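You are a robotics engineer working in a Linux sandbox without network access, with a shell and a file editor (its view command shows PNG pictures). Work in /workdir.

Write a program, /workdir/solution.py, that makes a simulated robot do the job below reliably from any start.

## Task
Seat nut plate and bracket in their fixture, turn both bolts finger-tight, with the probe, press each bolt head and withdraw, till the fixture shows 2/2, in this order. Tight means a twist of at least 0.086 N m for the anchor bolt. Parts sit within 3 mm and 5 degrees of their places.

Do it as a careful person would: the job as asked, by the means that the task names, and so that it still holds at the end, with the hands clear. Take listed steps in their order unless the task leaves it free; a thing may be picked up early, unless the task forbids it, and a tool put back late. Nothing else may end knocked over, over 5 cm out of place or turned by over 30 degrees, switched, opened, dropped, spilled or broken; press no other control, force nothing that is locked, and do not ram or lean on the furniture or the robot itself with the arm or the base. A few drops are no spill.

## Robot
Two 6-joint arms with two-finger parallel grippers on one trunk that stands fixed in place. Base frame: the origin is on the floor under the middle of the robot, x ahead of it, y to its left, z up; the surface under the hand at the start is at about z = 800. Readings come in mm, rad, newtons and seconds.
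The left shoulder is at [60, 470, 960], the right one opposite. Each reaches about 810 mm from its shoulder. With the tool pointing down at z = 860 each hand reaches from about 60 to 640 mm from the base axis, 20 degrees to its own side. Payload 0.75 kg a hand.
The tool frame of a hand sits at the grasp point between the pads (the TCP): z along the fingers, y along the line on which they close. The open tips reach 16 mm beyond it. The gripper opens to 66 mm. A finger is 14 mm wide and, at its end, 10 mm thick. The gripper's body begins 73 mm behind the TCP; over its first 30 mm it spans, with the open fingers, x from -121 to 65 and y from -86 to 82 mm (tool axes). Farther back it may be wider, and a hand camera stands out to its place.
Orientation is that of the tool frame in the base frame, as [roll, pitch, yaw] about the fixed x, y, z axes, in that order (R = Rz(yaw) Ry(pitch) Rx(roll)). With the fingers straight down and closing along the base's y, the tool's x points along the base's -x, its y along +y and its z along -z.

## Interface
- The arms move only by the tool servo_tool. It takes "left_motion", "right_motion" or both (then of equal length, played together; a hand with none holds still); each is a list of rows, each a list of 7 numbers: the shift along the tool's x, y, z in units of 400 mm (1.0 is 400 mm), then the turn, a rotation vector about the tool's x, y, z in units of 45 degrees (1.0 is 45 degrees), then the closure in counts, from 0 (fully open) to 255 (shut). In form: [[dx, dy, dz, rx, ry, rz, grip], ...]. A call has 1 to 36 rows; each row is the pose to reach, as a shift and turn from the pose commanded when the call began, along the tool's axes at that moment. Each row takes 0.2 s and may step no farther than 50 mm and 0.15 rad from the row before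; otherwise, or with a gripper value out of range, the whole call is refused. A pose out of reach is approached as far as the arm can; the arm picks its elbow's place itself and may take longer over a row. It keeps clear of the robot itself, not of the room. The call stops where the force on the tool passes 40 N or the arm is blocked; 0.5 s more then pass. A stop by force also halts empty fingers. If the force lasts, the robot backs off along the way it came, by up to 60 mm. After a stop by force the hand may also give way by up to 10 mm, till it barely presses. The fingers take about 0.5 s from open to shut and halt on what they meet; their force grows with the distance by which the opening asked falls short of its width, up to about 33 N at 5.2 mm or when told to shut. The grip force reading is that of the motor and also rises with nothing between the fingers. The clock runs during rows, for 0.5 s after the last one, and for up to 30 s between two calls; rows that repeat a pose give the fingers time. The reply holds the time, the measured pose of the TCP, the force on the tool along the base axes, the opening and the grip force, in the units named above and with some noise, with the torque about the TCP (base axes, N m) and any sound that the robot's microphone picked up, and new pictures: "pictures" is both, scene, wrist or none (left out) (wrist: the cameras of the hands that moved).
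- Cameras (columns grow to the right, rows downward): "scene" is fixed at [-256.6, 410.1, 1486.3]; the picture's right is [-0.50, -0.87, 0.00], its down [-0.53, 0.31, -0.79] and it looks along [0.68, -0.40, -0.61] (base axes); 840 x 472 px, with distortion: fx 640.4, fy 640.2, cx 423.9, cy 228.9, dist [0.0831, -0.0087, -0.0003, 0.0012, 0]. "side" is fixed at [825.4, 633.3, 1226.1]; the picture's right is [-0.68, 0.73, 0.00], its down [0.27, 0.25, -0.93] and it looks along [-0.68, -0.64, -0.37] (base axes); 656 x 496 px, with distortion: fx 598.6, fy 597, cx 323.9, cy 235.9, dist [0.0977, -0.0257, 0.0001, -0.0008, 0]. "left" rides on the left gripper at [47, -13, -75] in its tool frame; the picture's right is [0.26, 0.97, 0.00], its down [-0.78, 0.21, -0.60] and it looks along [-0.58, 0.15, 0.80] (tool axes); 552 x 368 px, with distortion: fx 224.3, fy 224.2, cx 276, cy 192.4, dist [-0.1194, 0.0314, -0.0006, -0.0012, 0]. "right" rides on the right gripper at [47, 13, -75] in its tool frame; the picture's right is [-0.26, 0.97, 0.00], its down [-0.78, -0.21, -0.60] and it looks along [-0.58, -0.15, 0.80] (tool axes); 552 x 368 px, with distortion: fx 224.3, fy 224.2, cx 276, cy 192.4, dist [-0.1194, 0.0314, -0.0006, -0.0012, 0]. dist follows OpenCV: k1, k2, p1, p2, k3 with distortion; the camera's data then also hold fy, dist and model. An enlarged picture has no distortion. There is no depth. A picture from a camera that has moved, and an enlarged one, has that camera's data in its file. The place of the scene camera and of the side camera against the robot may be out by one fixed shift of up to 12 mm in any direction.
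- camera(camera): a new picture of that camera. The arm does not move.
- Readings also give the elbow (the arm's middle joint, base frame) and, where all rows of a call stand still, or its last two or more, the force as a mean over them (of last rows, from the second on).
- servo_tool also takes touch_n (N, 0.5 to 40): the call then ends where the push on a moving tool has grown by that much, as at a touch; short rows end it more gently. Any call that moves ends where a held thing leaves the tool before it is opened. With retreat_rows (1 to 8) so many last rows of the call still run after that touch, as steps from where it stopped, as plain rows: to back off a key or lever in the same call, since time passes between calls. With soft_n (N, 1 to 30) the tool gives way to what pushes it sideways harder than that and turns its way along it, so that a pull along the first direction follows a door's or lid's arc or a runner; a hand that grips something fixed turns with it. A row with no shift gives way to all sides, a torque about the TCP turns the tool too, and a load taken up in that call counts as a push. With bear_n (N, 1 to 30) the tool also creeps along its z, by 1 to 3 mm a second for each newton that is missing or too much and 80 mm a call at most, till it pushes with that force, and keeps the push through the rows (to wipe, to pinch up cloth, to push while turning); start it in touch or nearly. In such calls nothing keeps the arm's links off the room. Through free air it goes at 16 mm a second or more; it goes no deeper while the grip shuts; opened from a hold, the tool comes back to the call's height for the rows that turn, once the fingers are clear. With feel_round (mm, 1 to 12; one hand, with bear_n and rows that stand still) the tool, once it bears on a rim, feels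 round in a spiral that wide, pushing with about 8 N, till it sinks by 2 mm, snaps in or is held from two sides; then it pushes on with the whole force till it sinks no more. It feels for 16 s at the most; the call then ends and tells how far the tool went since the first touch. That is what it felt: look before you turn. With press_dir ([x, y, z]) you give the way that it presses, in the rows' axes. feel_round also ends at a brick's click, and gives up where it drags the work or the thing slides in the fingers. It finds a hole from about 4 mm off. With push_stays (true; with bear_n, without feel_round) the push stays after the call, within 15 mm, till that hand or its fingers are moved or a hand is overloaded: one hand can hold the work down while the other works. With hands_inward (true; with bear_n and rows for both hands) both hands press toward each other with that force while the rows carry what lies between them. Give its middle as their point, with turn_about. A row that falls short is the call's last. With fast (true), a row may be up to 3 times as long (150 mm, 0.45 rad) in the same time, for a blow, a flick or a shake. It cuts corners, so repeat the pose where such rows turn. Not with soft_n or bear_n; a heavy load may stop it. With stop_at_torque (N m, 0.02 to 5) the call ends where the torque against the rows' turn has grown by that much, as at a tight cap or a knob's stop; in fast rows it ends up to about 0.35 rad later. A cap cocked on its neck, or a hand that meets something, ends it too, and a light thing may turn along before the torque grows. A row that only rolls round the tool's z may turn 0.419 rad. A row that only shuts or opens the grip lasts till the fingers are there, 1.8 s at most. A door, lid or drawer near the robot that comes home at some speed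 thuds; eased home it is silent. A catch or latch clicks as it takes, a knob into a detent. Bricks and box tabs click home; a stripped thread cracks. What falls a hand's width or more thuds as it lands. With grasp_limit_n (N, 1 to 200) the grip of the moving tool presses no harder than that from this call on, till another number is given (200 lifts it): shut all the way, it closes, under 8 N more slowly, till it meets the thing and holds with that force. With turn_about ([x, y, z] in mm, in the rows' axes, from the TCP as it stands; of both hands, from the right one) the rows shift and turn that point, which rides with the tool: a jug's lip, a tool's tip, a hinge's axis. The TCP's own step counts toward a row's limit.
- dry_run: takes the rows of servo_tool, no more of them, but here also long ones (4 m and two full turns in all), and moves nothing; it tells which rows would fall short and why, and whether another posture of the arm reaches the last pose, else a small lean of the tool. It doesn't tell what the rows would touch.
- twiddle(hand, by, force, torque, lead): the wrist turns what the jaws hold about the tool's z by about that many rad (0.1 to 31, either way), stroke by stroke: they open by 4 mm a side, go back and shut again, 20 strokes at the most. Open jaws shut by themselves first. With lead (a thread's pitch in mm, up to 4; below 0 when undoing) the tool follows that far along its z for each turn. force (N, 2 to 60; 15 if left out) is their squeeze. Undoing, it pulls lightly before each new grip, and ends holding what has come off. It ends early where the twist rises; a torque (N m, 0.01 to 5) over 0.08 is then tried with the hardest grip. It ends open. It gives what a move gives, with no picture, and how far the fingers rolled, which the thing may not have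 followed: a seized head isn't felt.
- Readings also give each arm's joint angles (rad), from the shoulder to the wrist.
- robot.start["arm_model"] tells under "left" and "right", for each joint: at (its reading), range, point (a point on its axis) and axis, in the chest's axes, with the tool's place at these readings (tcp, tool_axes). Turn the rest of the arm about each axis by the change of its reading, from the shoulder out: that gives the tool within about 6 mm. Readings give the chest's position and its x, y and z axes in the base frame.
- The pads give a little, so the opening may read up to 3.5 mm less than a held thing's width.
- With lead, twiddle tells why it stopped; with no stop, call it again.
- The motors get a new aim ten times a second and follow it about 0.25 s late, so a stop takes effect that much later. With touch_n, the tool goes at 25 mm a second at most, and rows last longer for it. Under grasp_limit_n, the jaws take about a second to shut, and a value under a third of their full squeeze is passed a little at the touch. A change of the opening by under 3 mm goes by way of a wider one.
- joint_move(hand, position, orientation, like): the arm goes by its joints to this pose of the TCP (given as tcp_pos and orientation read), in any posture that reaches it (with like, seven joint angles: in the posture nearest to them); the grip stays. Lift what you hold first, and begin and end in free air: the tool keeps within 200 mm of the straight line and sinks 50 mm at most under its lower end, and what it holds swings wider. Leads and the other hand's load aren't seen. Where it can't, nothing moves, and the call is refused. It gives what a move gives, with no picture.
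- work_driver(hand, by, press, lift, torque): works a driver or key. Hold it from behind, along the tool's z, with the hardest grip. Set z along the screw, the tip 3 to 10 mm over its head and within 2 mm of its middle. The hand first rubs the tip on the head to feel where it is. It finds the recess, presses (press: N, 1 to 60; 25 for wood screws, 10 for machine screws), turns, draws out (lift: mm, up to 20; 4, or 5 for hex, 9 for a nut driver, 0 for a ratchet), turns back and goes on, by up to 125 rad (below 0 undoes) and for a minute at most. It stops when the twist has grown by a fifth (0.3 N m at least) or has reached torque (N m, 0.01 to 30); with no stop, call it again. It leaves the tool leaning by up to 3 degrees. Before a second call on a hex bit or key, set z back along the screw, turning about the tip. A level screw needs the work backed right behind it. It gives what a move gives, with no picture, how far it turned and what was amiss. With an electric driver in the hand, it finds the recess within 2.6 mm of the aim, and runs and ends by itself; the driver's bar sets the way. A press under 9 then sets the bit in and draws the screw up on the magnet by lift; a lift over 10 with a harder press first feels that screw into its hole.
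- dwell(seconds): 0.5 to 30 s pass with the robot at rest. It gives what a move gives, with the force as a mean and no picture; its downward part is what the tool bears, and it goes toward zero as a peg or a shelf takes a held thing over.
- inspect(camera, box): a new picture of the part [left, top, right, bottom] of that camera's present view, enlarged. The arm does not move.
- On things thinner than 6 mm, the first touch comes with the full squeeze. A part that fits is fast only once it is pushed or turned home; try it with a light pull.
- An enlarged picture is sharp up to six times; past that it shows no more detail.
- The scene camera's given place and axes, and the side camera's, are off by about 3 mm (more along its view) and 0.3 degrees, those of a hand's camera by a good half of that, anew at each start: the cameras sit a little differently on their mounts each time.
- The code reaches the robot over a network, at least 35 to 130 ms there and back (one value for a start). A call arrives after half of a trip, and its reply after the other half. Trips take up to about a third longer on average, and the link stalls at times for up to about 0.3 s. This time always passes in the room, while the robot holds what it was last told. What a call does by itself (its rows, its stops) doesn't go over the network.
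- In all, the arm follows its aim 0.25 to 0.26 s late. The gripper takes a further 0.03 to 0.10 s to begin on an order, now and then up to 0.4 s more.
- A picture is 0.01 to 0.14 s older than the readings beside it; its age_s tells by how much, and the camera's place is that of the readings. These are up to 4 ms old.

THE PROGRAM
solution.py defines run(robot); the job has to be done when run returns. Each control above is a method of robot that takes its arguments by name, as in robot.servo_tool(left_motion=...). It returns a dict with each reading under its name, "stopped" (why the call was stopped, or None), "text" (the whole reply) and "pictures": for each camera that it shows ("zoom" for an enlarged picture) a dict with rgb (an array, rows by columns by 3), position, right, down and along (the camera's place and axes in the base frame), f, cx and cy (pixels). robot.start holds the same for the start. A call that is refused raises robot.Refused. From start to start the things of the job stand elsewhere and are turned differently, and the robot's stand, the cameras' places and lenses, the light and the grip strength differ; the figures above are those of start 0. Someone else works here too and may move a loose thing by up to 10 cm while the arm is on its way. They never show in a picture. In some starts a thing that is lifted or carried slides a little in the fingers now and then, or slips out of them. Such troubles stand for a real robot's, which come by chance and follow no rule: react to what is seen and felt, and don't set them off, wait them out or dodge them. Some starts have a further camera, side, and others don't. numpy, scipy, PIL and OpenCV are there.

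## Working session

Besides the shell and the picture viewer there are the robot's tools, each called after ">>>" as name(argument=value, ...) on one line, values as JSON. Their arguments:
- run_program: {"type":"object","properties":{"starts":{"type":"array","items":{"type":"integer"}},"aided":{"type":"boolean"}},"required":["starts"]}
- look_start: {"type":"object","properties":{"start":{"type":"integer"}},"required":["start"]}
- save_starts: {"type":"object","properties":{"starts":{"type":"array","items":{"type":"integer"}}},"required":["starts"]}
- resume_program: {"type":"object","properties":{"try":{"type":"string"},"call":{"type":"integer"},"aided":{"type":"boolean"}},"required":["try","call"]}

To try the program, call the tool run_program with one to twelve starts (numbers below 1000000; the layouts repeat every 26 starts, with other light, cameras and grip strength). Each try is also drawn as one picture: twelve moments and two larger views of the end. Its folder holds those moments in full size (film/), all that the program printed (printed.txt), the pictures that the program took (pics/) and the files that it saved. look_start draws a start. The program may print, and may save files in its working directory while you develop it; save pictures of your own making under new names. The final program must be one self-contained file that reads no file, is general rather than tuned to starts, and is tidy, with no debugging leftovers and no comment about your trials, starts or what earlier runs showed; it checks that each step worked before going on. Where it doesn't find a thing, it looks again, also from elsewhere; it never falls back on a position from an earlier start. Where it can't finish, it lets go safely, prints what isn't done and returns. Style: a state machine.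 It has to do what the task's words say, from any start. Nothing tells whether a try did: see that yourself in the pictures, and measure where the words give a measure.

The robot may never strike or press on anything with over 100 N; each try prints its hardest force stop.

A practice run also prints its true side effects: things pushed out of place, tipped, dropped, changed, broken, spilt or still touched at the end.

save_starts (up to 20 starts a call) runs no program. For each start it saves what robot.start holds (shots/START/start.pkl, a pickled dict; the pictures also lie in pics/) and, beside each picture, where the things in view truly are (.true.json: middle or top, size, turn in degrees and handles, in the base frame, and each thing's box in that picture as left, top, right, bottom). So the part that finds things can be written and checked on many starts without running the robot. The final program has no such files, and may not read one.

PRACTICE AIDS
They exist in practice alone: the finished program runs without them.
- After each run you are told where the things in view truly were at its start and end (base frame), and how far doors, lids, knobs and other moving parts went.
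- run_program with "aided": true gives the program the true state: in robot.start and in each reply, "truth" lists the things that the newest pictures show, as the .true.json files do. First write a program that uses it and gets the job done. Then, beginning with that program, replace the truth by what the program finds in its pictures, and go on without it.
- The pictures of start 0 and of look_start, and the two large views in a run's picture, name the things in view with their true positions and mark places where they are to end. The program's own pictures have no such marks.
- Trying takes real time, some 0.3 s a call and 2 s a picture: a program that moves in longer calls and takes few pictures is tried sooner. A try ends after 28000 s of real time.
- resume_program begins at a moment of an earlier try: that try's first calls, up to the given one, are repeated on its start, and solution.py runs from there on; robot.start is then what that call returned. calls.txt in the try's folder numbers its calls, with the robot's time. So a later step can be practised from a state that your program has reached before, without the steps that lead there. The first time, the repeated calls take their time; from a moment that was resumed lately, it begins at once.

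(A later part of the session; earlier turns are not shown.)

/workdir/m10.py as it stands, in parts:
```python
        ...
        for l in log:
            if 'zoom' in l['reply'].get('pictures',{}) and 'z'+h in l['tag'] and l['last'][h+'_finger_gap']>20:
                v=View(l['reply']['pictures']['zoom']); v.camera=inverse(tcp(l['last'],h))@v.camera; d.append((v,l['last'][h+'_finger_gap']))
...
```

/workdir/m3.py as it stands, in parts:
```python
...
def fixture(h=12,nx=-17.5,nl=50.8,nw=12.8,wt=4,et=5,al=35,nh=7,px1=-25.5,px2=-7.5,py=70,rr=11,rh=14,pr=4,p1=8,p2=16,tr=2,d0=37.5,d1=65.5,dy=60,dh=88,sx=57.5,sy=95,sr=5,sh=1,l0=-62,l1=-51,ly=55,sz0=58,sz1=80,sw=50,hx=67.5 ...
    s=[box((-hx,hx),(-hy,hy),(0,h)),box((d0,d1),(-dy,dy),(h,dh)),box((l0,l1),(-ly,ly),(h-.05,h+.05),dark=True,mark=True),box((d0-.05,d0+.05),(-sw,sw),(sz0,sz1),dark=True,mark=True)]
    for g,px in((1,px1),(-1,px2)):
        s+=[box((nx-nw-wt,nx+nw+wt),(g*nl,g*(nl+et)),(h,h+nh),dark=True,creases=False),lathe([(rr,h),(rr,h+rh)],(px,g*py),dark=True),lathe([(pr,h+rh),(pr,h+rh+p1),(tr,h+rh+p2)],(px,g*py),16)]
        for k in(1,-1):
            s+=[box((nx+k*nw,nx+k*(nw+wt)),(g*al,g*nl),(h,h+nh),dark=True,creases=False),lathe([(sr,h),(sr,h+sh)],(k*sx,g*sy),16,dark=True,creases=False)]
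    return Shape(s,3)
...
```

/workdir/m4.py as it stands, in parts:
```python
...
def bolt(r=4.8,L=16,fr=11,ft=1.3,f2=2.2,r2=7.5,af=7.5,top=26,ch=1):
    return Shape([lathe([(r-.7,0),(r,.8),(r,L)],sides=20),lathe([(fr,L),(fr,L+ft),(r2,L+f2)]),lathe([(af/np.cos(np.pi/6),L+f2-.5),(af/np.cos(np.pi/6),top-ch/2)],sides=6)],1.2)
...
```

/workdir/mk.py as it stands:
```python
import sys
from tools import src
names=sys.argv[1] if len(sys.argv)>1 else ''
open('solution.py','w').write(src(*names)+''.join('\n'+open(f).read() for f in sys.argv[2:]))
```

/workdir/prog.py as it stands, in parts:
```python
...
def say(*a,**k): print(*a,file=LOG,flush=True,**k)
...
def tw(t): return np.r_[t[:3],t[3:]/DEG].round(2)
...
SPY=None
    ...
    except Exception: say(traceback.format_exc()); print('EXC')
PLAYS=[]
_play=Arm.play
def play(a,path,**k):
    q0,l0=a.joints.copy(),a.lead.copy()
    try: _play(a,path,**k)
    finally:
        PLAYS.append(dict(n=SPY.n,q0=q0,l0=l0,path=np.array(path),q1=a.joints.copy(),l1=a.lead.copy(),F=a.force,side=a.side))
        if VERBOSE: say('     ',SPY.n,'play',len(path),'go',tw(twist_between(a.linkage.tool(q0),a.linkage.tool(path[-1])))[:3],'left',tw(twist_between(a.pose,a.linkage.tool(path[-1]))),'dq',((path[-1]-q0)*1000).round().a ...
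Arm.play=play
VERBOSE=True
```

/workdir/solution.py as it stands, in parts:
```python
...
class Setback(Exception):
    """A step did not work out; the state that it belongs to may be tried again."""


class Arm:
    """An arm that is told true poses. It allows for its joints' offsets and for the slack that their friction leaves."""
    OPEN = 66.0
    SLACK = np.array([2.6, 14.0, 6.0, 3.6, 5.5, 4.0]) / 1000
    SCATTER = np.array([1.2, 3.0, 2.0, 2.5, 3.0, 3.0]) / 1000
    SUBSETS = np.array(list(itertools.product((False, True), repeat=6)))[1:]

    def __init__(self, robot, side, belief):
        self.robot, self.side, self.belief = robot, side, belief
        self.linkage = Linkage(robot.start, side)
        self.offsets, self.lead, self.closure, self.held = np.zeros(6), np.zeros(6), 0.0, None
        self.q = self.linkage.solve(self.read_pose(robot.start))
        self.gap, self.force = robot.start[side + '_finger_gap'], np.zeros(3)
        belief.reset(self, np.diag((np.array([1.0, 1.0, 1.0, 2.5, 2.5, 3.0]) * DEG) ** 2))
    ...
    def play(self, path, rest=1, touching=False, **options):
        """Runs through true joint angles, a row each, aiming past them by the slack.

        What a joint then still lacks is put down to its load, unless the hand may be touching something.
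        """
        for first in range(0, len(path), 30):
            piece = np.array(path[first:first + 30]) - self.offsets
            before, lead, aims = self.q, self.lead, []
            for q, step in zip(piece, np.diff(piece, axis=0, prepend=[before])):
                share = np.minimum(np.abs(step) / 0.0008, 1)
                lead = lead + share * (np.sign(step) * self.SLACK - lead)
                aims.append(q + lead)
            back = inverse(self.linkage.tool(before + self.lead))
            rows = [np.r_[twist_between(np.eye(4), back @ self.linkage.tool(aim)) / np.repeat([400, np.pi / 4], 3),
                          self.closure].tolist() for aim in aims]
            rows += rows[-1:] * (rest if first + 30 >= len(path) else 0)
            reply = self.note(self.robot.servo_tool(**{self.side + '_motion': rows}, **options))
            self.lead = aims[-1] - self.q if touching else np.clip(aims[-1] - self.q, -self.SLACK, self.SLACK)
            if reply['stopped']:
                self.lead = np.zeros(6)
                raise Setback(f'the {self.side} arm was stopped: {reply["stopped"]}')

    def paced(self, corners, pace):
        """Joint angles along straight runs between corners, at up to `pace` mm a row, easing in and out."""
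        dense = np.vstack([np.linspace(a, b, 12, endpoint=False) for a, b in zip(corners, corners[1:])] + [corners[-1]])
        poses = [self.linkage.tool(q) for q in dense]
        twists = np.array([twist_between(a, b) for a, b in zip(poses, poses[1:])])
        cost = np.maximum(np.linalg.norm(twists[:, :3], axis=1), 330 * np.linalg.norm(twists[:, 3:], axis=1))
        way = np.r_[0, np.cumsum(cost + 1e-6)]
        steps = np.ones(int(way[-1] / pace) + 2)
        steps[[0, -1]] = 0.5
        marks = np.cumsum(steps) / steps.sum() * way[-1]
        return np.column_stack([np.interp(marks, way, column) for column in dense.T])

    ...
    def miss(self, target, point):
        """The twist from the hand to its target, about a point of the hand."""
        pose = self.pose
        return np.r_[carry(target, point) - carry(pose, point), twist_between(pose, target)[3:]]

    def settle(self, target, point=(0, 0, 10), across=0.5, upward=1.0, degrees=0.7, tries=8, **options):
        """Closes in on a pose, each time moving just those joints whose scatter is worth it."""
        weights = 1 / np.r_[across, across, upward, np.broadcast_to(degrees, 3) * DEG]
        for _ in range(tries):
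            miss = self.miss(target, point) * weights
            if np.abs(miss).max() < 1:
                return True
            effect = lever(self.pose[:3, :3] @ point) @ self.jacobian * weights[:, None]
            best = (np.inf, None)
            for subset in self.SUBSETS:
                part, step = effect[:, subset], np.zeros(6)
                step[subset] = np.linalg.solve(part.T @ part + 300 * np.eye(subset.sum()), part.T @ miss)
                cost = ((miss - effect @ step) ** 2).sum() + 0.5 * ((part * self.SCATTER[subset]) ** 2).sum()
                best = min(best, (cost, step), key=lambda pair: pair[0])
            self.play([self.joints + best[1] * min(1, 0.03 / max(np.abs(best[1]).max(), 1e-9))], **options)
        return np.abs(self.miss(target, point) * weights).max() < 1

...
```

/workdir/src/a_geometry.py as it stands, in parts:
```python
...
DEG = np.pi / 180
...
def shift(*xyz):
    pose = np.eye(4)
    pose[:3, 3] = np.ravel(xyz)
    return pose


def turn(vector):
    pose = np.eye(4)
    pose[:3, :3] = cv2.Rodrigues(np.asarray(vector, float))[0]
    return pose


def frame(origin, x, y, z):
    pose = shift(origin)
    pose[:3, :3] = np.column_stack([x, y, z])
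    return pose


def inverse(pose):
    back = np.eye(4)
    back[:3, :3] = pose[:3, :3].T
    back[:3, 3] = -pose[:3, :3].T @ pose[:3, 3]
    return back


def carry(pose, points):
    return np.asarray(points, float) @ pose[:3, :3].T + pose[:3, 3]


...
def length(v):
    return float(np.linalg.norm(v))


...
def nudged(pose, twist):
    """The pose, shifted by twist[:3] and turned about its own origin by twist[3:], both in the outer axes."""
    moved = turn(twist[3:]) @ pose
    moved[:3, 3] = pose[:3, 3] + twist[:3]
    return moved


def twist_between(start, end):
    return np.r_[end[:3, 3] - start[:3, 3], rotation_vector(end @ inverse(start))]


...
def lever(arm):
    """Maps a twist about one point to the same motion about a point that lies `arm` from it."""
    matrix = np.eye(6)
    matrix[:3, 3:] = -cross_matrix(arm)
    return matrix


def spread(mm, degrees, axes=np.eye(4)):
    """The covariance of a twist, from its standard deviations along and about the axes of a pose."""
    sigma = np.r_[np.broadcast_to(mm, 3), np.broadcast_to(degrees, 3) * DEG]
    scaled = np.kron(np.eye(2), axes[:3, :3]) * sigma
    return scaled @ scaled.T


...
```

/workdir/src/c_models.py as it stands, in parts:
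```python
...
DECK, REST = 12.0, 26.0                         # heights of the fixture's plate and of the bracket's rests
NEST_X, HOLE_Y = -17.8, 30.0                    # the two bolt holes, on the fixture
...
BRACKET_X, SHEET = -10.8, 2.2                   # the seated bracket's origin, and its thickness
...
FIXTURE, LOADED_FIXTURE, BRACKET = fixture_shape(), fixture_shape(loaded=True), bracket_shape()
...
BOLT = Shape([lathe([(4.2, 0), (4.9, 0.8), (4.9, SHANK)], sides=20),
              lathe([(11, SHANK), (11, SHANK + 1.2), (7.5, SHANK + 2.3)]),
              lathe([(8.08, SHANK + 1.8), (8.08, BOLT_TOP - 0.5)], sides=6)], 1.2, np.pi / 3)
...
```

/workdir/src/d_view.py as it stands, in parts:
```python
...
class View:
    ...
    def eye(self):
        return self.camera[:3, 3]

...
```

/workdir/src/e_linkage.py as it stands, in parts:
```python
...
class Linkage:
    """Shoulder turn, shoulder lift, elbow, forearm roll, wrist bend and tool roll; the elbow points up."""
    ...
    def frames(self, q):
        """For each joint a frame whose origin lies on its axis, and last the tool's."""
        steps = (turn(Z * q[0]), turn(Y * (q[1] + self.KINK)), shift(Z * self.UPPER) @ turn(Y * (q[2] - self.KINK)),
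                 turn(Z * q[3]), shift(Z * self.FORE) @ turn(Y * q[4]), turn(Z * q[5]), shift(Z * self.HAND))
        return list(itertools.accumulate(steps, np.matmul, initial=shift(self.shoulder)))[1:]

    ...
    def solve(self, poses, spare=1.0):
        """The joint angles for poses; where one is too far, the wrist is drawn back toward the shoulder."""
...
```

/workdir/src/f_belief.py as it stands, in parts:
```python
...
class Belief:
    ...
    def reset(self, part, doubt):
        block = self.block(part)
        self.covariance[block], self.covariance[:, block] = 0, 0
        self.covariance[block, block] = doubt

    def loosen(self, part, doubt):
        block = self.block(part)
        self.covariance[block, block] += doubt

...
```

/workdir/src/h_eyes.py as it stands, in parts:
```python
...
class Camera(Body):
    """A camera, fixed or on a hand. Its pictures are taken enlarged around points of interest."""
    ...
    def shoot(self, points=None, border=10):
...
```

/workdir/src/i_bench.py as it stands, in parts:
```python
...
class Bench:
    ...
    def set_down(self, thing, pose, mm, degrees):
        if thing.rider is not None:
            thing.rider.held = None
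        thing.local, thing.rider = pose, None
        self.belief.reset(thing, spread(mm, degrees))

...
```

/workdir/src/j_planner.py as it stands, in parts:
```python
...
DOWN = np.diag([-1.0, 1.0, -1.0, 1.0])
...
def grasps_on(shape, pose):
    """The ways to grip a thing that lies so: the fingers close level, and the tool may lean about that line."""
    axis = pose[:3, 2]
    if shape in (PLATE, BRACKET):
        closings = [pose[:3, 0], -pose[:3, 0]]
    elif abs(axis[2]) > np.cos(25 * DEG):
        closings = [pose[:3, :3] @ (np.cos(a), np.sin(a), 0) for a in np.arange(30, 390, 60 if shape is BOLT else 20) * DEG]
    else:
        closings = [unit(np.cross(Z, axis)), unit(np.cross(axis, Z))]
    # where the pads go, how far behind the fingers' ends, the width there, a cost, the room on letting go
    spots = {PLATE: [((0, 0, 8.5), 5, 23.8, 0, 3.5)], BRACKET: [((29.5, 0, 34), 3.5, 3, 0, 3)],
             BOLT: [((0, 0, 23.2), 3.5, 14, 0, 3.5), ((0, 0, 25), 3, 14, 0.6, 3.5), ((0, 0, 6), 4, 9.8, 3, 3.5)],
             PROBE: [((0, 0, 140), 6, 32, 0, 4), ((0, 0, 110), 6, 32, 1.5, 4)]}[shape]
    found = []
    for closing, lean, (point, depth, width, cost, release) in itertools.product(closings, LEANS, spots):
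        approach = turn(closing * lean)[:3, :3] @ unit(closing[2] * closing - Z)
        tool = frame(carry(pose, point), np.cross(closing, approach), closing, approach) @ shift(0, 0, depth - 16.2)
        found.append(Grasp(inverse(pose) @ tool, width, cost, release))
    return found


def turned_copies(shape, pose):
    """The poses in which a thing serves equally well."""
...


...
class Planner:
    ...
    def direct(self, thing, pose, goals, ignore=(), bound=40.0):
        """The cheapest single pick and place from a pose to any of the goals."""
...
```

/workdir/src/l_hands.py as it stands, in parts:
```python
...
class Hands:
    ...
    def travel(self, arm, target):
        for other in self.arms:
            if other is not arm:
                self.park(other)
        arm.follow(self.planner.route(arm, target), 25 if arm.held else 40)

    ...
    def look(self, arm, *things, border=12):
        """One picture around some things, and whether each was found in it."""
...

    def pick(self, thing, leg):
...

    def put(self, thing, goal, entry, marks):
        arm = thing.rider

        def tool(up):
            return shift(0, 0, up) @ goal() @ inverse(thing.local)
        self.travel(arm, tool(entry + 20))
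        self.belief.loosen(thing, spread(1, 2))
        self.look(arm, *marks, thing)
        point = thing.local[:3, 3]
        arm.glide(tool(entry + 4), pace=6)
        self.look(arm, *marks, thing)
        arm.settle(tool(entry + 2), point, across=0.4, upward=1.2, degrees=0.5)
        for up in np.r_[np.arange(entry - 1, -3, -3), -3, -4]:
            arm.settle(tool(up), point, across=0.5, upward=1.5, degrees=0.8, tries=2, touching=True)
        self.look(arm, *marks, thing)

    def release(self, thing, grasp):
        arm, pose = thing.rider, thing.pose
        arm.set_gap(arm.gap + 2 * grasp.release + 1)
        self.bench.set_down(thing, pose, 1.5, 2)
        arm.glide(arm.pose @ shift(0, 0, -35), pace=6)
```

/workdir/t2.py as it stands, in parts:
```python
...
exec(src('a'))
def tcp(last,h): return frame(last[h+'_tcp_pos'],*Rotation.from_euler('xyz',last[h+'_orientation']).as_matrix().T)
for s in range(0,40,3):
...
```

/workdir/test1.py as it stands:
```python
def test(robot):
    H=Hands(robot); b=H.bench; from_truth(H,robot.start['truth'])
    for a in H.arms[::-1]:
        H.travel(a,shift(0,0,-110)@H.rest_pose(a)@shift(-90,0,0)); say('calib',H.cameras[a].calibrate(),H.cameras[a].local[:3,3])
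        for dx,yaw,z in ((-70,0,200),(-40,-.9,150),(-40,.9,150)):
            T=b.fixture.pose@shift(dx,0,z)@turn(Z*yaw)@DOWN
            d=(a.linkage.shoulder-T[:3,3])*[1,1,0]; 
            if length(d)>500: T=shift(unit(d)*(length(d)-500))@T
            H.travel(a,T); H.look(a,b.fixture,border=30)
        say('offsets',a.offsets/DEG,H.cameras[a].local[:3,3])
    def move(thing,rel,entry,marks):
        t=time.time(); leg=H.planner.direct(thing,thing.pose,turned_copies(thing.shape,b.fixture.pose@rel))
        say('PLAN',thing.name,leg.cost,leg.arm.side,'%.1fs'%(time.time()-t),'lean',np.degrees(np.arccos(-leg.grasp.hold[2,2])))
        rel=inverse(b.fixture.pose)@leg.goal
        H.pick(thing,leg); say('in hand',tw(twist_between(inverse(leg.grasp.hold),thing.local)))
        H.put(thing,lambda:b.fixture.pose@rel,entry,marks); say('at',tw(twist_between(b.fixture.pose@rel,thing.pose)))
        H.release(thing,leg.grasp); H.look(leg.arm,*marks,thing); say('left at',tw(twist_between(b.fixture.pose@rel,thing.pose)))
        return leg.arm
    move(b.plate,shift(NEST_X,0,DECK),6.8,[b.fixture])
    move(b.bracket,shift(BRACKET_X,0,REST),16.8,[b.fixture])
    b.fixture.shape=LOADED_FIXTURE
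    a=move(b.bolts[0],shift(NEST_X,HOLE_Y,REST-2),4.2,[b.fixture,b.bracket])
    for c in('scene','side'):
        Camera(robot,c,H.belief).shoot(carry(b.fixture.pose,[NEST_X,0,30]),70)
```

View /workdir/v/a.jpg

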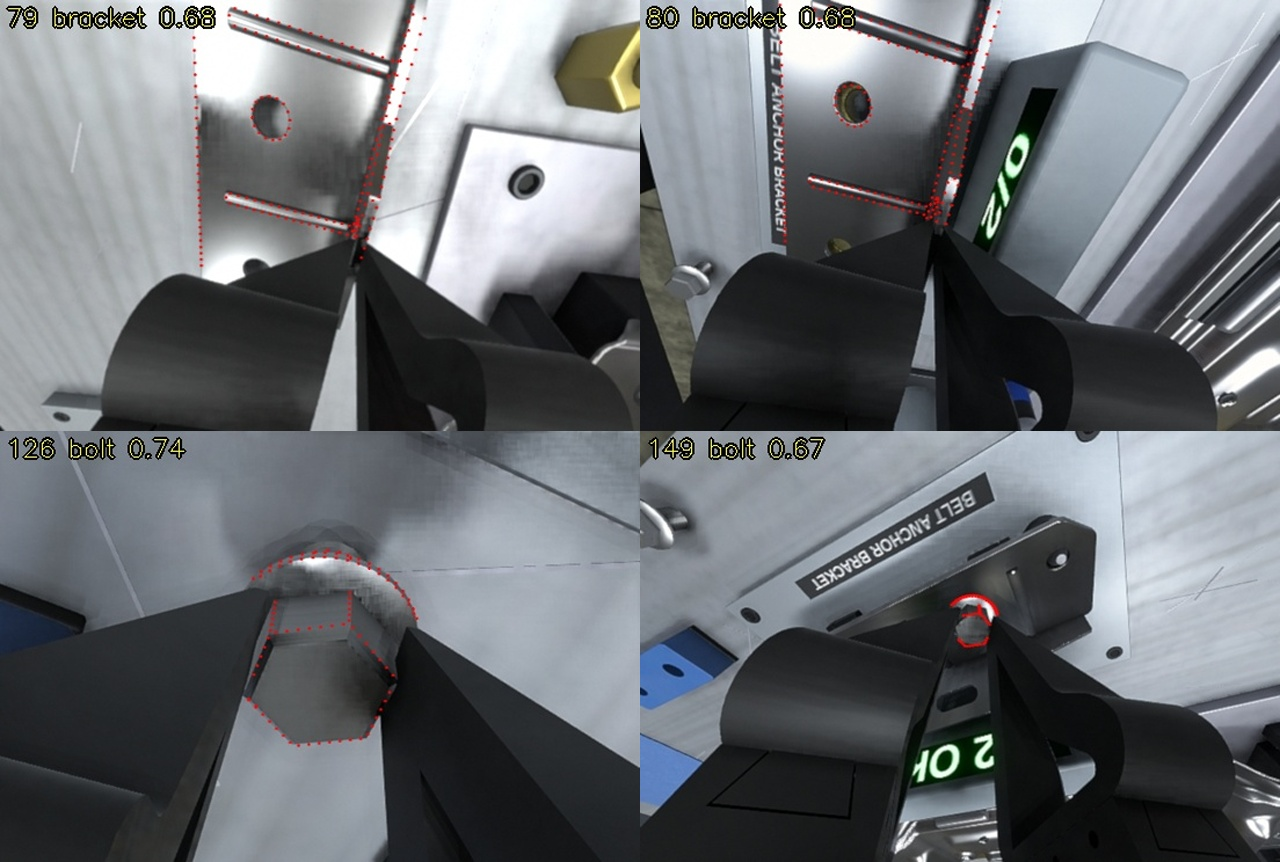

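View /workdir/runs/014_start10/film.png

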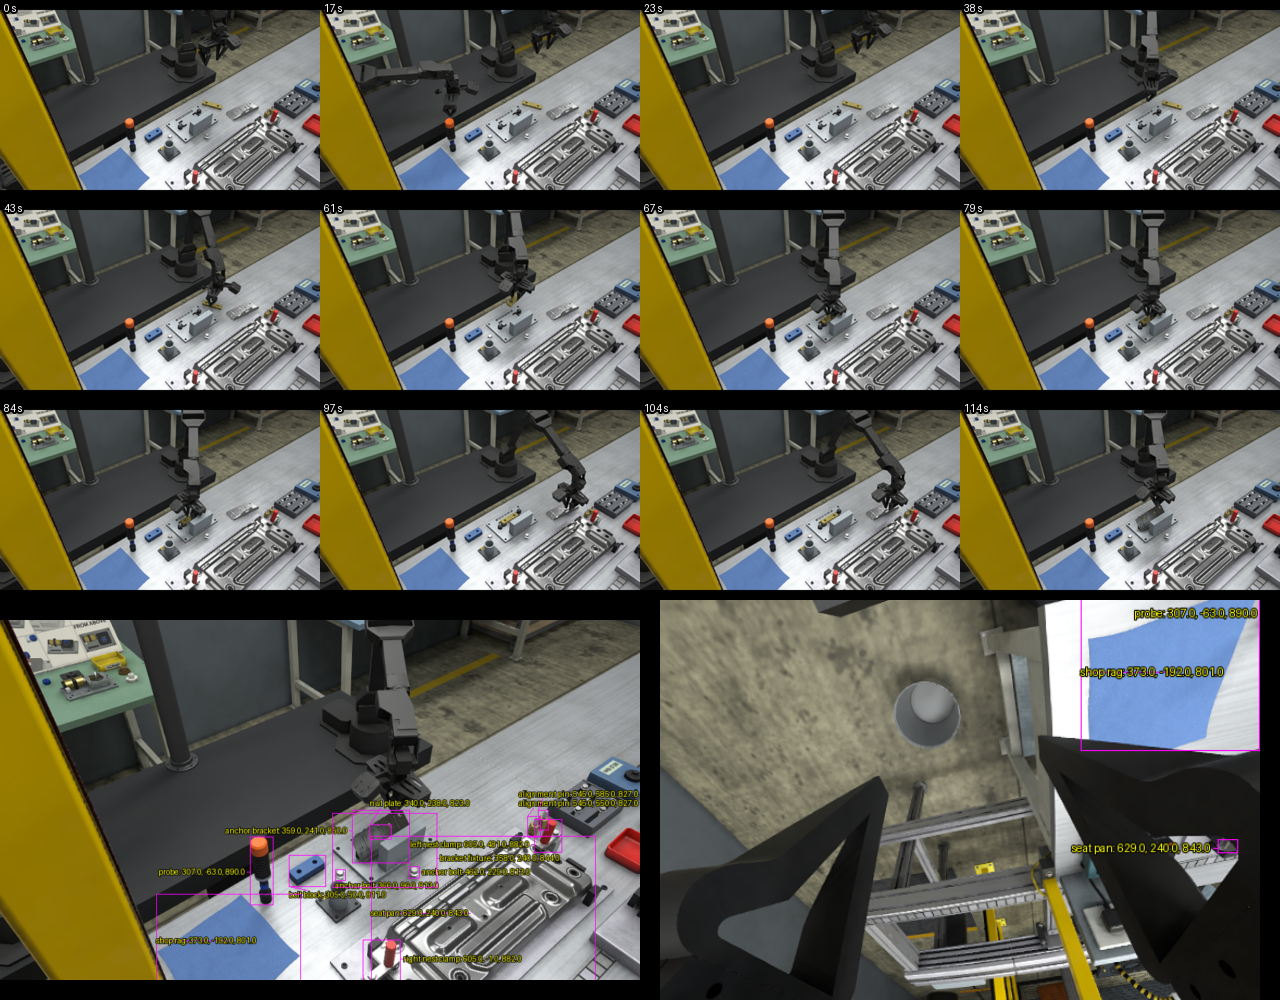

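```bash
cd /workdir && cat > src/g_arm.py <<'E'


# ---------------------------------------------------------------- moving a soft arm precisely

class Setback(Exception):
    """A step did not work out; the state that it belongs to may be tried again."""


class Arm:
    """An arm that is told true poses. It allows for its joints' offsets and for the slack that their friction leaves.

    `aim` is what the motors were last told. `edges` tells, for each joint, by how much its aim must lead it before
    it moves down or up.
    """
    OPEN = 66.0
    SCATTER = np.array([1.2, 2.0, 2.0, 2.0, 2.2, 2.2]) / 1000
    SUBSETS = np.array(list(itertools.product((False, True), repeat=6)))[1:]

    def __init__(self, robot, side, belief):
        self.robot, self.side, self.belief = robot, side, belief
        self.linkage = Linkage(robot.start, side)
        self.offsets, self.closure, self.held = np.zeros(6), 0.0, None
        self.q = self.linkage.solve(self.read_pose(robot.start))
        self.gap, self.force = robot.start[side + '_finger_gap'], np.zeros(3)
        self.aim = self.edges = self.heading = None
        self.forget_aim()
        belief.reset(self, np.diag((np.array([1.0, 1.0, 1.0, 2.5, 2.5, 3.0]) * DEG) ** 2))

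    def forget_aim(self):
        self.aim, self.edges, self.heading = self.q, np.outer((-1, 1), self.slack(self.q)), np.zeros(6)

    def slack(self, q):
        """Half the play of each joint; that of the shoulder grows with the arm's reach."""
        reach = length(self.linkage.frames(q)[4][:2, 3] - self.linkage.shoulder[:2])
        return np.array([1.8, 2 + 0.04 * reach, 6.5, 2.6, 3.2, 2.4]) / 1000

    def read_pose(self, reply):
        axes = Rotation.from_euler('xyz', reply[self.side + '_orientation']).as_matrix()
        return frame(reply[self.side + '_tcp_pos'], *axes.T)

    def note(self, reply):
        q = self.linkage.solve(self.read_pose(reply), spare=0.01)
        travel = np.minimum(np.abs(q - self.q), 0.5)
        self.belief.loosen(self, np.diag((travel + 0.2 * travel.max()) * (np.array([1, 1.5, 2, 4, 4, 3]) / 1000) ** 2))
        self.q, self.gap, self.force = q, reply[self.side + '_finger_gap'], np.array(reply[self.side + '_force'])
        return reply

    def correct(self, change):
        self.offsets = self.offsets + change

    @property
    def joints(self):
        return self.q + self.offsets

    @property
    def pose(self):
        return self.linkage.tool(self.joints)

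    @property
    def jacobian(self):
        return self.linkage.jacobian(self.joints)

    def send(self, aims, **options):
        back = inverse(self.linkage.tool(self.aim))
        rows = [np.r_[twist_between(np.eye(4), back @ self.linkage.tool(aim)) / np.repeat([400, np.pi / 4], 3),
                      self.closure].tolist() for aim in aims]
        reply = self.note(self.robot.servo_tool(**{self.side + '_motion': rows}, **options))
        self.aim = aims[-1]
        if reply['stopped']:
            self.forget_aim()
            raise Setback(f'the {self.side} arm was stopped: {reply["stopped"]}')

    def play(self, path, touching=False):
        """Runs through true joint angles, a row each, aiming past them by the slack.

        What a joint then still lacks is put down to its friction and load, unless the hand may be touching something.
        """
        for first in range(0, len(path), 32):
            piece = np.array(path[first:first + 32]) - self.offsets
            lead, slack, run, aims = self.aim - self.q, self.slack(self.q), np.zeros(6), []
            for q, step in zip(piece, np.diff(piece, axis=0, prepend=[self.q])):
                edges = self.edges + np.outer((-1, 1), self.slack(q) - slack)
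                lead = lead + np.minimum(np.abs(step) / 0.0008, 1) * (np.where(step > 0, edges[1], edges[0]) - lead)
                run = np.where(run * step < 0, 0, run) + step
                aims.append(q + lead)
            self.send(aims + aims[-1:])
            self.edges, moved = edges, np.abs(run) > 0.0008
            self.heading = np.where(moved, np.sign(run), self.heading)
            if not touching:
                self.learn_edges((piece[-1] - self.q) * moved, run)

    def learn_edges(self, lack, run):
        """Shifts the edge that each joint ran toward; after a long run the other edge follows it."""
        ahead, joints = (run > 0).astype(int), np.arange(6)
        edge = self.edges[ahead, joints] + 0.75 * np.clip(lack, -0.02, 0.02)
        usual, share = 2 * self.slack(self.q), np.minimum(np.abs(run) / 0.04, 1)
        sign = 2 * ahead - 1
        width = np.clip(sign * (edge - self.edges[1 - ahead, joints]), 0.6 * usual, 1.4 * usual)
        self.edges[ahead, joints], self.edges[1 - ahead, joints] = edge, edge - sign * (width + share * (usual - width))

    def paced(self, corners, pace):
        """Joint angles along straight runs between corners, at up to `pace` mm a row, easing in and out."""
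        dense = np.vstack([np.linspace(a, b, 12, endpoint=False) for a, b in zip(corners, corners[1:])] + [corners[-1]])
        poses = [self.linkage.tool(q) for q in dense]
        twists = np.array([twist_between(a, b) for a, b in zip(poses, poses[1:])])
        cost = np.maximum(np.linalg.norm(twists[:, :3], axis=1), 330 * np.linalg.norm(twists[:, 3:], axis=1))
        way = np.r_[0, np.cumsum(cost + 1e-6)]
        steps = np.ones(int(way[-1] / pace) + 2)
        steps[[0, -1]] = 0.5
        marks = np.cumsum(steps) / steps.sum() * way[-1]
        return np.column_stack([np.interp(marks, way, column) for column in dense.T])

    def follow(self, corners, pace, touching=False):
        self.play(self.paced([self.joints, *corners], pace), touching)

    def glide(self, target, pace=12.0, touching=False):
        """Goes the straight way to a pose."""
        start = self.pose
        twist = twist_between(start, target)
        shares = np.linspace(0, 1, int(length(twist[:3]) / 15) + 2)[1:]
        corners = self.linkage.solve(np.array([nudged(start, share * twist) for share in shares]))
        corners[:, 5] = np.unwrap(np.r_[self.joints[5], corners[:, 5]])[1:]
        self.follow(corners, pace, touching)

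    def miss(self, target, point):
        """The twist from the hand to its target, about a point of the hand."""
        pose = self.pose
        return np.r_[carry(target, point) - carry(pose, point), twist_between(pose, target)[3:]]

    def settle(self, target, point=(0, 0, 10), across=0.5, upward=1.0, degrees=0.7, tries=8):
        """Closes in on a pose, each time moving just those joints whose scatter is worth it."""
        weights = 1 / np.r_[across, across, upward, np.broadcast_to(degrees, 3) * DEG]
        for _ in range(tries):
            miss = self.miss(target, point) * weights
            if np.abs(miss).max() < 1:
                return True
            effect = lever(self.pose[:3, :3] @ point) @ self.jacobian * weights[:, None]
            slack, best = self.slack(self.q), (np.inf, None)
            for subset in self.SUBSETS:
                part, step = effect[:, subset], np.zeros(6)
                step[subset] = np.linalg.solve(part.T @ part + 300 * np.eye(subset.sum()), part.T @ miss)
                scatter = np.hypot(self.SCATTER, 0.25 * slack * (step * self.heading < 0)) * subset
                cost = ((miss - effect @ step) ** 2).sum() + 0.5 * ((effect * scatter) ** 2).sum()
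                best = min(best, (cost, step), key=lambda pair: pair[0])
            self.play([self.joints + best[1] * min(1, 0.03 / max(np.abs(best[1]).max(), 1e-9))])
        return np.abs(self.miss(target, point) * weights).max() < 1

    def set_gap(self, gap, **options):
        self.closure = float(np.clip(255 * (1 - gap / self.OPEN), 0, 255))
        self.send([self.aim] * 2, **options)
E
python - <<'E'
s=open('src/l_hands.py').read()
old=s[s.index("    def put(self"):s.index("    def release(")]
new='''    def put(self, thing, goal, entry, marks):
        arm = thing.rider

        def tool(up):
            return shift(0, 0, up) @ goal() @ inverse(thing.local)
        self.travel(arm, tool(entry + 20))
        self.belief.loosen(thing, spread(1, 2))
        self.look(arm, *marks, thing)
        point = thing.local[:3, 3]
        arm.glide(tool(entry + 9), pace=6)
        for attempt in range(5):
            self.look(arm, *marks, thing)
            arm.glide(tool(entry + 4), pace=2)
            arm.settle(tool(entry + 3), point, across=0.35, upward=1.8, degrees=(0.9, 0.9, 0.3))
            arm.glide(tool(entry - 5), pace=1.5, touching=True)
            say('   first', tw(twist_between(goal(), thing.pose)), arm.force)
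            if thing.pose[2, 3] - goal()[2, 3] < entry - 2:
                arm.glide(tool(-2.5), pace=1.5, touching=True)
                say('   second', tw(twist_between(goal(), thing.pose)), arm.force)
                break
            arm.glide(tool(entry + 9), pace=3)
        self.look(arm, *marks, thing)

'''
s=s.replace(old,new); open('src/l_hands.py','w').write(s)
s=open('prog.py').read()
s=s[:s.index("PLAYS=[]")]+'''_play=Arm.play
def play(a,path,*p,**k):
    q0=a.joints.copy()
    try: _play(a,path,*p,**k)
    finally:
        if VERBOSE: say('     ',SPY.n,'play',len(path),'go',tw(twist_between(a.linkage.tool(q0),a.linkage.tool(path[-1])))[:3].round(1),'left',tw(twist_between(a.pose,a.linkage.tool(path[-1]))).round(1),'dq',((path[-1]-q0)*1000).round().astype(int),'e',((path[-1]-a.joints)*1000).round().astype(int),'F',a.force.round().astype(int))
Arm.play=play
VERBOSE=True
'''
open('prog.py','w').write(s)
s=open('src/j_planner.py').read()
s=s.replace("BRACKET: [((29.5, 0, 34), 3.5, 3, 0, 3)]","BRACKET: [((29.5, 0, 33), 3.5, 3, 0, 3)]")
s=s.replace("BOLT: [((0, 0, 23.2), 3.5, 14, 0, 3.5), ((0, 0, 25), 3, 14, 0.6, 3.5)","BOLT: [((0, 0, 23.2), 3.5, 16, 0, 3.5), ((0, 0, 25), 3, 16, 0.6, 3.5)")
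s=s.replace("np.arange(30, 390, 60 if shape is BOLT else 20)","np.arange(0, 360, 20)")
open('src/j_planner.py','w').write(s)
s=open('test1.py').read()
s=s[:s.index("    a=move(b.bolts[0]")]+'''    b.bolts.sort(key=lambda t:-t.pose[1,3])
    a=move(b.bolts[0],shift(NEST_X,HOLE_Y,REST-2),4.2,[b.fixture,b.bracket])
    pickle.dump([(x.offsets,x.aim,x.edges,x.closure,H.cameras[x].local) for x in H.arms]+[[t.local for t in b.things]],open('state.pkl','wb'))
    for c in('scene','side'):
        if c in robot.start['pictures']: Camera(robot,c,H.belief).shoot(carry(b.fixture.pose,[NEST_X,0,30]),70)
'''
open('test1.py','w').write(s)
E
python mk.py abcdefghijl prog.py test1.py && python -c "import solution" && echo ok
```

```text
ok
```

>>> run_program(starts=[4,10,14], aided=true)

```text
start 4: the program ran to its end; ended at 125 s after 83 calls; force stops 0; side effects: none; picture: runs/016_start4/film.png
truly, at the start (base frame, mm): nut plate middle [286.0, 319.0, 807.0], turned -140.0 degrees; anchor bracket middle [422.0, 347.0, 819.0], turned -121.0 degrees; anchor bolt middle [349.0, -42.0, 813.0], turned 124.0 degrees; anchor bolt middle [249.0, -2.0, 813.0], turned 80.0 degrees; probe middle [465.0, -19.0, 890.0], turned -140.0 degrees; bracket fixture middle [358.0, 90.0, 844.0], turned -90.0 degrees; bolt block middle [305.0, -100.0, 811.0], turned -90.0 degrees; right nest clamp middle [605.0, -151.0, 882.0], turned to 0.0 degrees (shut 0.0, open 100.0); shop rag middle [373.0, -342.0, 801.0]; right bench drawer middle [390.0, 50.0, 677.0], slid to 0.0 (shut 0.0, open 330.0); left nest clamp middle [605.0, 331.0, 882.0], turned to 0.0 degrees (shut 0.0, open 100.0); seat pan middle [630.0, 90.0, 843.0], turned -90.0 degrees
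truly, at the end (base frame, mm): nut plate middle [340.0, 90.0, 819.0], turned 91.0 degrees; anchor bracket middle [422.0, 348.0, 819.0], turned -121.0 degrees; anchor bolt middle [349.0, -42.0, 813.0], turned 124.0 degrees; anchor bolt middle [249.0, -2.0, 813.0], turned 80.0 degrees; probe middle [465.0, -19.0, 890.0], turned -140.0 degrees; bracket fixture middle [358.0, 90.0, 844.0], turned -90.0 degrees; left nest clamp middle [605.0, 331.0, 882.0], turned to 0.0 degrees (shut 0.0, open 100.0); alignment pin middle [545.0, 400.0, 827.0], turned -70.0 degrees; alignment pin middle [545.0, 435.0, 827.0], turned -90.0 degrees; flange bolt middle [545.0, 515.0, 826.0], turned -44.0 degrees; bolt tray middle [580.0, 560.0, 818.0], turned -90.0 degrees; flange bolt middle [580.0, 605.0, 826.0], turned -21.0 degrees; seat pan middle [630.0, 90.0, 843.0], turned -90.0 degrees; shop rag middle [373.0, -342.0, 801.0]; scrap dish middle [720.0, 510.0, 815.0], turned -88.0 degrees; right bench drawer middle [390.0, 50.0, 677.0], slid to 0.0 (shut 0.0, open 330.0)
truly, parts that move: right nest clamp turns from 0 (shut) to 100 (open) degrees: 0 at the start, 0 to 0 on the way, 0 at the end; right bench drawer slides from 0 (shut) to 330 (open) mm: 0 at the start, 0 to 0 on the way, 0 at the end; left nest clamp turns from 0 (shut) to 100 (open) degrees: 0 at the start, 0 to 0 on the way, 0 at the end
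EXC

start 10: the program ran to its end; ended at 100 s after 68 calls; force stops 0; side effects: none; picture: runs/016_start10/film.png
truly, at the start (base frame, mm): nut plate middle [332.0, 404.0, 807.0], turned 28.0 degrees; anchor bracket middle [448.0, 494.0, 819.0], turned -98.0 degrees; anchor bolt middle [462.0, 229.0, 813.0], turned 103.0 degrees; anchor bolt middle [366.0, 96.0, 813.0], turned -75.0 degrees; probe middle [307.0, -63.0, 890.0], turned -99.0 degrees; bracket fixture middle [358.0, 240.0, 844.0], turned -90.0 degrees; shop rag middle [373.0, -192.0, 801.0]; left nest clamp middle [605.0, 481.0, 882.0], turned to 0.0 degrees (shut 0.0, open 100.0); battery charger plug middle [740.0, -280.0, 940.0], turned -90.0 degrees; alignment pin middle [545.0, 550.0, 827.0], turned -70.0 degrees; battery charger middle [660.0, -240.0, 823.0], turned -90.0 degrees; seat pan middle [629.0, 240.0, 843.0], turned -90.0 degrees; bolt block middle [305.0, 50.0, 811.0], turned -90.0 degrees; alignment pin middle [545.0, 585.0, 827.0], turned -90.0 degrees; battery charger cord middle [710.0, -275.0, 828.0]
truly, at the end (base frame, mm): nut plate middle [340.0, 240.0, 819.0], turned -90.0 degrees; anchor bracket middle [440.0, 347.0, 830.0], turned -43.0 degrees; anchor bolt middle [462.0, 229.0, 813.0], turned 103.0 degrees; anchor bolt middle [366.0, 96.0, 813.0], turned -75.0 degrees; probe middle [307.0, -63.0, 890.0], turned -99.0 degrees; bracket fixture middle [358.0, 240.0, 844.0], turned -90.0 degrees; left nest clamp middle [605.0, 481.0, 882.0], turned to 0.0 degrees (shut 0.0, open 100.0); seat pan middle [629.0, 240.0, 843.0], turned -90.0 degrees; alignment pin middle [545.0, 550.0, 827.0], turned -70.0 degrees; alignment pin middle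 [545.0, 585.0, 827.0], turned -90.0 degrees; bolt block middle [305.0, 50.0, 811.0], turned -90.0 degrees; flange bolt middle [545.0, 665.0, 826.0], turned -44.0 degrees; flange bolt middle [580.0, 665.0, 826.0], turned 25.0 degrees; right nest clamp middle [605.0, -1.0, 882.0], turned to 0.0 degrees (shut 0.0, open 100.0); flange bolt middle [545.0, 710.0, 826.0], turned -67.0 degrees; shop rag middle [373.0, -192.0, 801.0]
truly, parts that move: left nest clamp turns from 0 (shut) to 100 (open) degrees: 0 at the start, 0 to 0 on the way, 0 at the end; right nest clamp turns from 0 (shut) to 100 (open) degrees: 0 at the start, 0 to 0 on the way, 0 at the end; right bench drawer slides from 0 (shut) to 330 (open) mm: 0 at the start, 0 to 0 on the way, 0 at the end
EXC

start 14: the program ran to its end; ended at 200 s after 145 calls; force stops 0; side effects: none; picture: runs/016_start14/film.png
truly, at the start (base frame, mm): nut plate middle [308.0, 349.0, 807.0], turned -112.0 degrees; anchor bracket middle [417.0, 396.0, 819.0], turned 107.0 degrees; anchor bolt middle [253.0, 160.0, 813.0], turned 20.0 degrees; anchor bolt middle [452.0, 4.0, 813.0], turned -130.0 degrees; probe middle [465.0, 63.0, 890.0], turned -162.0 degrees; bracket fixture middle [358.0, 140.0, 844.0], turned -90.0 degrees; shop rag middle [373.0, -292.0, 801.0]; left nest clamp middle [605.0, 381.0, 882.0], turned to 0.0 degrees (shut 0.0, open 100.0); alignment pin middle [545.0, 450.0, 827.0], turned -70.0 degrees; battery charger plug middle [740.0, -380.0, 940.0], turned -90.0 degrees; alignment pin middle [545.0, 485.0, 827.0], turned -90.0 degrees; battery charger middle [660.0, -340.0, 823.0], turned -90.0 degrees; battery charger cord middle [710.0, -375.0, 828.0];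 seat pan middle [629.0, 140.0, 843.0], turned -90.0 degrees; battery pack middle [700.0, -230.0, 826.0], turned -90.0 degrees
truly, at the end (base frame, mm): nut plate middle [340.0, 140.0, 819.0], turned 90.0 degrees; anchor bracket middle [347.0, 140.0, 845.0], turned -90.0 degrees; anchor bolt middle [340.0, 170.0, 836.0], turned 61.0 degrees; anchor bolt middle [452.0, 4.0, 813.0], turned -130.0 degrees; probe middle [465.0, 63.0, 890.0], turned -162.0 degrees; bracket fixture middle [358.0, 140.0, 844.0], turned -90.0 degrees; right bench drawer middle [390.0, 100.0, 677.0], slid to 0.0 (shut 0.0, open 330.0); bolt block middle [305.0, -50.0, 811.0], turned -90.0 degrees; seat pan middle [629.0, 140.0, 843.0], turned -90.0 degrees; left nest clamp middle [605.0, 381.0, 882.0], turned to 0.0 degrees (shut 0.0, open 100.0); alignment pin middle [545.0, 450.0, 827.0], turned -70.0 degrees; shop rag middle [373.0, -292.0, 801.0]; right nest clamp middle [605.0, -101.0, 882.0], turned to 0.0 degrees (shut 0.0, open 100.0); alignment pin middle [545.0, 485.0, 827.0], turned -90.0 degrees
truly, parts that move: left nest clamp turns from 0 (shut) to 100 (open) degrees: 0 at the start, 0 to 0 on the way, 0 at the end; right bench drawer slides from 0 (shut) to 330 (open) mm: 0 at the start, 0 to 0 on the way, 0 at the end; right nest clamp turns from 0 (shut) to 100 (open) degrees: 0 at the start, 0 to 0 on the way, 0 at the end
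```

```bash
cd /workdir && for s in 4 10; do sed -n '/gap asked 0.0/,$p' runs/016_start$s/log.txt | grep -v -E 'fit fix|File|\^\^|~~' | sed -n '/PLAN bracket/,$p' | tail -16| cut -c1-200; echo; done; grep -E 'first|second|^at|left at|PLAN|in hand' runs/016_start*/log.txt | cut -c10-140
```

```text
    82 fit bracket sup 0.75 seen 0.44 [ 0.18 -0.12  0.08 -0.29 -0.33  0.14] sd [1.04 1.14 1.29 3.06 3.04 3.02]
in hand [-0.18  0.41 -1.19 -0.4  -1.52 -0.1 ]
    83 servo_tool TEXT ['stopped in row 7 (left hand): the held thing left the tool; the commanded pose is now the measured one']
      83 play 19 go [ -71.2 -242.6   47.8] left [ -73.4 -240.7  -55.2    1.3    0.2   30.7] dq [ -536   203  -515    10   327 -1075] e [ -532   337  -345     7    35 -1069] F [ 3 -2  6]
Traceback (most recent call last):
<run_path>.Setback: the left arm was stopped: stopped in row 7 (left hand): the held thing left the tool; the commanded pose is now the measured one


    67 fit bracket sup 0.72 seen 0.46 [ 3.55 -0.46 -5.87 -2.63 -4.79  0.47] sd [1.03 1.16 1.3  3.06 3.04 3.02]
in hand [ 1.55  3.77  2.91 -7.27 -1.89 -0.5 ]
    68 servo_tool TEXT ['stopped in row 14 (left hand): the held thing left the tool; the commanded pose is now the measured one']
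      68 play 20 go [ -97.4 -252.2   48.2] left [-58.6 -99.8 -65.5   1.6   2.    2.6] dq [-653  -71  -63  -44  243 -766] e [-277   73  125  -27 -164 -311] F [-3  0  0]
Traceback (most recent call last):
<run_path>.Setback: the left arm was stopped: stopped in row 14 (left hand): the held thing left the tool; the commanded pose is now the measured one


start10/log.txt:PLAN nut plate 0.11604512262225505 left 0.0s lean 0.0
start10/log.txt:in hand [-0.67  0.77 -0.62 -2.74 -0.41  0.04]
start10/log.txt:   first [ 0.02 -0.22  1.53  0.12  0.11 -0.07] [ 1.4 -1.2  4.2]
start10/log.txt:   second [ 0.47 -0.28 -0.75 -0.   -0.06 -0.02] [ 1.4 -1.2 10.8]
start10/log.txt:at [ 0.56 -1.04 -1.17 -0.69  0.03  0.05]
start10/log.txt:left at [ 0.48 -1.33 -2.22 -2.16 -0.54  0.25]
start10/log.txt:PLAN bracket 1.9878219816328537 left 0.2s lean 0.0
start10/log.txt:in hand [ 1.55  3.77  2.91 -7.27 -1.89 -0.5 ]
start14/log.txt:PLAN nut plate 0.2916825697457657 left 0.0s lean 0.0
start14/log.txt:in hand [-0.02 -0.14 -0.2  -0.04  0.74 -0.4 ]
start14/log.txt:   first [ 1.99 -1.83  5.49 -0.27 -0.31 -0.01] [ 5.2 -8.1 14.9]
start14/log.txt:   first [-0.53 -0.06  3.56 -0.01 -0.19  0.11] [-0.5 -0.6  6.4]
start14/log.txt:   second [ 0.21 -1.14  0.5  -0.24 -0.3  -0.01] [-0.9  0.1  7.1]
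start14/log.txt:at [ 1.01 -0.66  0.14 -0.12 -0.36 -0.06]
start14/log.txt:left at [ 0.72 -1.06 -1.99 -1.29 -0.01  0.07]
start14/log.txt:PLAN bracket 2.484692933677558 left 0.3s lean 0.0
start14/log.txt:in hand [-1.83  0.1  -0.6  -0.43 -0.47  0.09]
start14/log.txt:   first [ 0.18 -0.34 13.08 -0.1   0.02 -0.08] [ 0.3 -0.6  3.5]
start14/log.txt:   second [ 0.89 -0.48  0.85 -0.34 -0.37  0.03] [ 5.9 -5.6  9.7]
start14/log.txt:at [ 1.44 -0.3   0.93 -0.71 -0.19  0.11]
start14/log.txt:left at [ 0.53 -0.81  1.47 -1.22  0.44  0.12]
start14/log.txt:PLAN first bolt 0.05385321596518548 left 0.2s lean 0.0
start14/log.txt:in hand [ 0.54  0.15 -1.07  0.8   2.52 -0.78]
start14/log.txt:   first [-0.18  0.4   0.21  0.12 -0.13  0.3 ] [ 0.3  0.5 10.6]
start14/log.txt:   second [-0.17  0.19  0.22 -0.1   0.06  0.6 ] [-0.9  1.9 11.5]
start14/log.txt:at [-0.19  0.42  0.26 -0.67  0.26  0.46]
start14/log.txt:left at [-0.74  0.79 -0.67  1.22  2.43  0.43]
start4/log.txt:PLAN nut plate 0.18542829679085615 left 0.0s lean 0.0
start4/log.txt:in hand [-0.92  0.7   0.84 -1.53 -1.39  0.59]
start4/log.txt:   first [ 2.09 -1.01  5.6  -0.38 -0.75 -0.29] [ 2.5 -4.1 11.6]
start4/log.txt:   first [ 0.2  -0.63  3.25  0.02 -0.14  0.04] [ 2.5 -4.2  7.1]
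start4/log.txt:   second [ 0.59 -1.16  1.4  -0.26 -0.42  0.14] [ 0.4 -2.4  7. ]
start4/log.txt:at [ 0.48 -0.75  1.28 -0.01 -0.05  0.2 ]
start4/log.txt:left at [-0.28 -0.23 -0.2  -0.4   1.18  0.64]
start4/log.txt:PLAN bracket 2.018788333025502 left 0.3s lean 0.0
start4/log.txt:in hand [-0.18  0.41 -1.19 -0.4  -1.52 -0.1 ]
```

```bash
cd /workdir && cat > mkstate.py <<'E'
import sys,pickle
open('state.py','w').write('STATE=pickle.loads(%r)\n'%open(sys.argv[1]+'/state.pkl','rb').read()+'''
def restore(H):
    for a,(o,aim,e,c,m) in zip(H.arms,STATE):
        a.offsets,a.aim,a.edges,a.closure,H.cameras[a].local=o,aim,e,c,m
        H.belief.reset(a,np.eye(6)*.003**2); H.belief.reset(H.cameras[a],spread(.3,.1))
    for t,p in zip(H.bench.things,STATE[2]):
        if p is not None: H.bench.set_down(t,p,.7,.5)
''')
E
tail -3 runs/016_start14/calls.txt; python mkstate.py runs/016_start14; cat > test2.py <<'E'
def test(robot):
    robot.start['pictures']={**START['pictures'],**robot.start.get('pictures',{})} if False else robot.start['pictures']
    say(list(robot.start),list(robot.start['pictures']))
E
python mk.py abcdefghijl prog.py state.py test2.py
```

```text
143 199.2 s inspect
144 199.9 s inspect
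145 200.0 s inspect
```

```bash
cd /workdir && python - <<'E'
s=open('src/j_planner.py').read()
s=s.replace("BRACKET: [((29.5, 0, 33), 3.5, 3, 0, 3)]","BRACKET: [((29.5, 0, 25), 4, 3, 0, 3)]")
open('src/j_planner.py','w').write(s)
s=open('src/l_hands.py').read()
s=s.replace("25 if arm.held else 40","12 if arm.held else 40").replace("def put(self, thing, goal, entry, marks):","def put(self, thing, goal, entry, marks, stop=-2.5):").replace("arm.glide(tool(-2.5), pace","arm.glide(tool(stop), pace")
open('src/l_hands.py','w').write(s)
s=open('test1.py').read()
s=s[:s.index("    def move(")]+'''    def move(thing,rel,entry,marks,stop=-2.5):
        t=time.time(); up=shift(0,0,max(stop,0)); leg=H.planner.direct(thing,thing.pose,turned_copies(thing.shape,b.fixture.pose@up@rel))
        say('PLAN',thing.name,leg.cost,leg.arm.side,'%.1fs'%(time.time()-t),'lean',np.degrees(np.arccos(-leg.grasp.hold[2,2])))
        rel=inverse(b.fixture.pose@up)@leg.goal
        H.pick(thing,leg); say('in hand',tw(twist_between(inverse(leg.grasp.hold),thing.local)))
        H.put(thing,lambda:b.fixture.pose@rel,entry,marks,stop); say('at',tw(twist_between(b.fixture.pose@rel,thing.pose)),'in hand',tw(twist_between(inverse(leg.grasp.hold),thing.local)))
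        H.release(thing,leg.grasp); b.set_down(thing,b.fixture.pose@rel,1,1); H.look(leg.arm,*marks,thing); say('left at',tw(twist_between(b.fixture.pose@rel,thing.pose)))
        return leg.arm
    move(b.plate,shift(NEST_X,0,DECK),6.8,[b.fixture])
    move(b.bracket,shift(BRACKET_X,0,REST),16.8,[b.fixture],9.5)
    b.fixture.shape=LOADED_FIXTURE
    b.bolts.sort(key=lambda t:-t.pose[1,3]); bolt=b.bolts[0]
    a=move(bolt,shift(NEST_X,HOLE_Y,REST-2),4.2,[b.fixture,b.bracket])
    def tool(z,yaw=0): return shift(bolt.pose[0,3],bolt.pose[1,3],z)@turn(Z*yaw)@DOWN
    a.set_gap(24); z=800+24+19.5+16.2
    H.travel(a,tool(z+25)); H.look(a,b.fixture,bolt); a.glide(tool(z+1),pace=3); a.settle(tool(z))
    H.look(a,b.fixture,bolt)
    for k in range(8):
        p0=a.pose; q0=a.q.copy()
        r=a.note(robot.twiddle(hand=a.side,by=10,lead=1.5,torque=.15,force=15))
        say('TW',tw(twist_between(p0,a.pose)),(a.q-q0).round(3),a.gap,a.force,r[a.side+'_moment'],{k:v for k,v in r.items() if k not in('text','truth','pictures') and not k.startswith(('left','right','chest'))})
        v=H.cameras[a].shoot(carry(bolt.pose,BOLT.corners),15)
        say('truth',[(x['centre'],x['yaw']) for x in robot.truth if x['name']=='anchor bolt'])
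        if r['stopped']: break
    for c in('scene','side'):
        if c in robot.start['pictures']: Camera(robot,c,H.belief).shoot(carry(b.fixture.pose,[NEST_X,0,30]),70)
'''
open('test1.py','w').write(s)
E
python mk.py abcdefghijl prog.py test1.py && python -c "import solution" && echo ok
```

```text
ok
```

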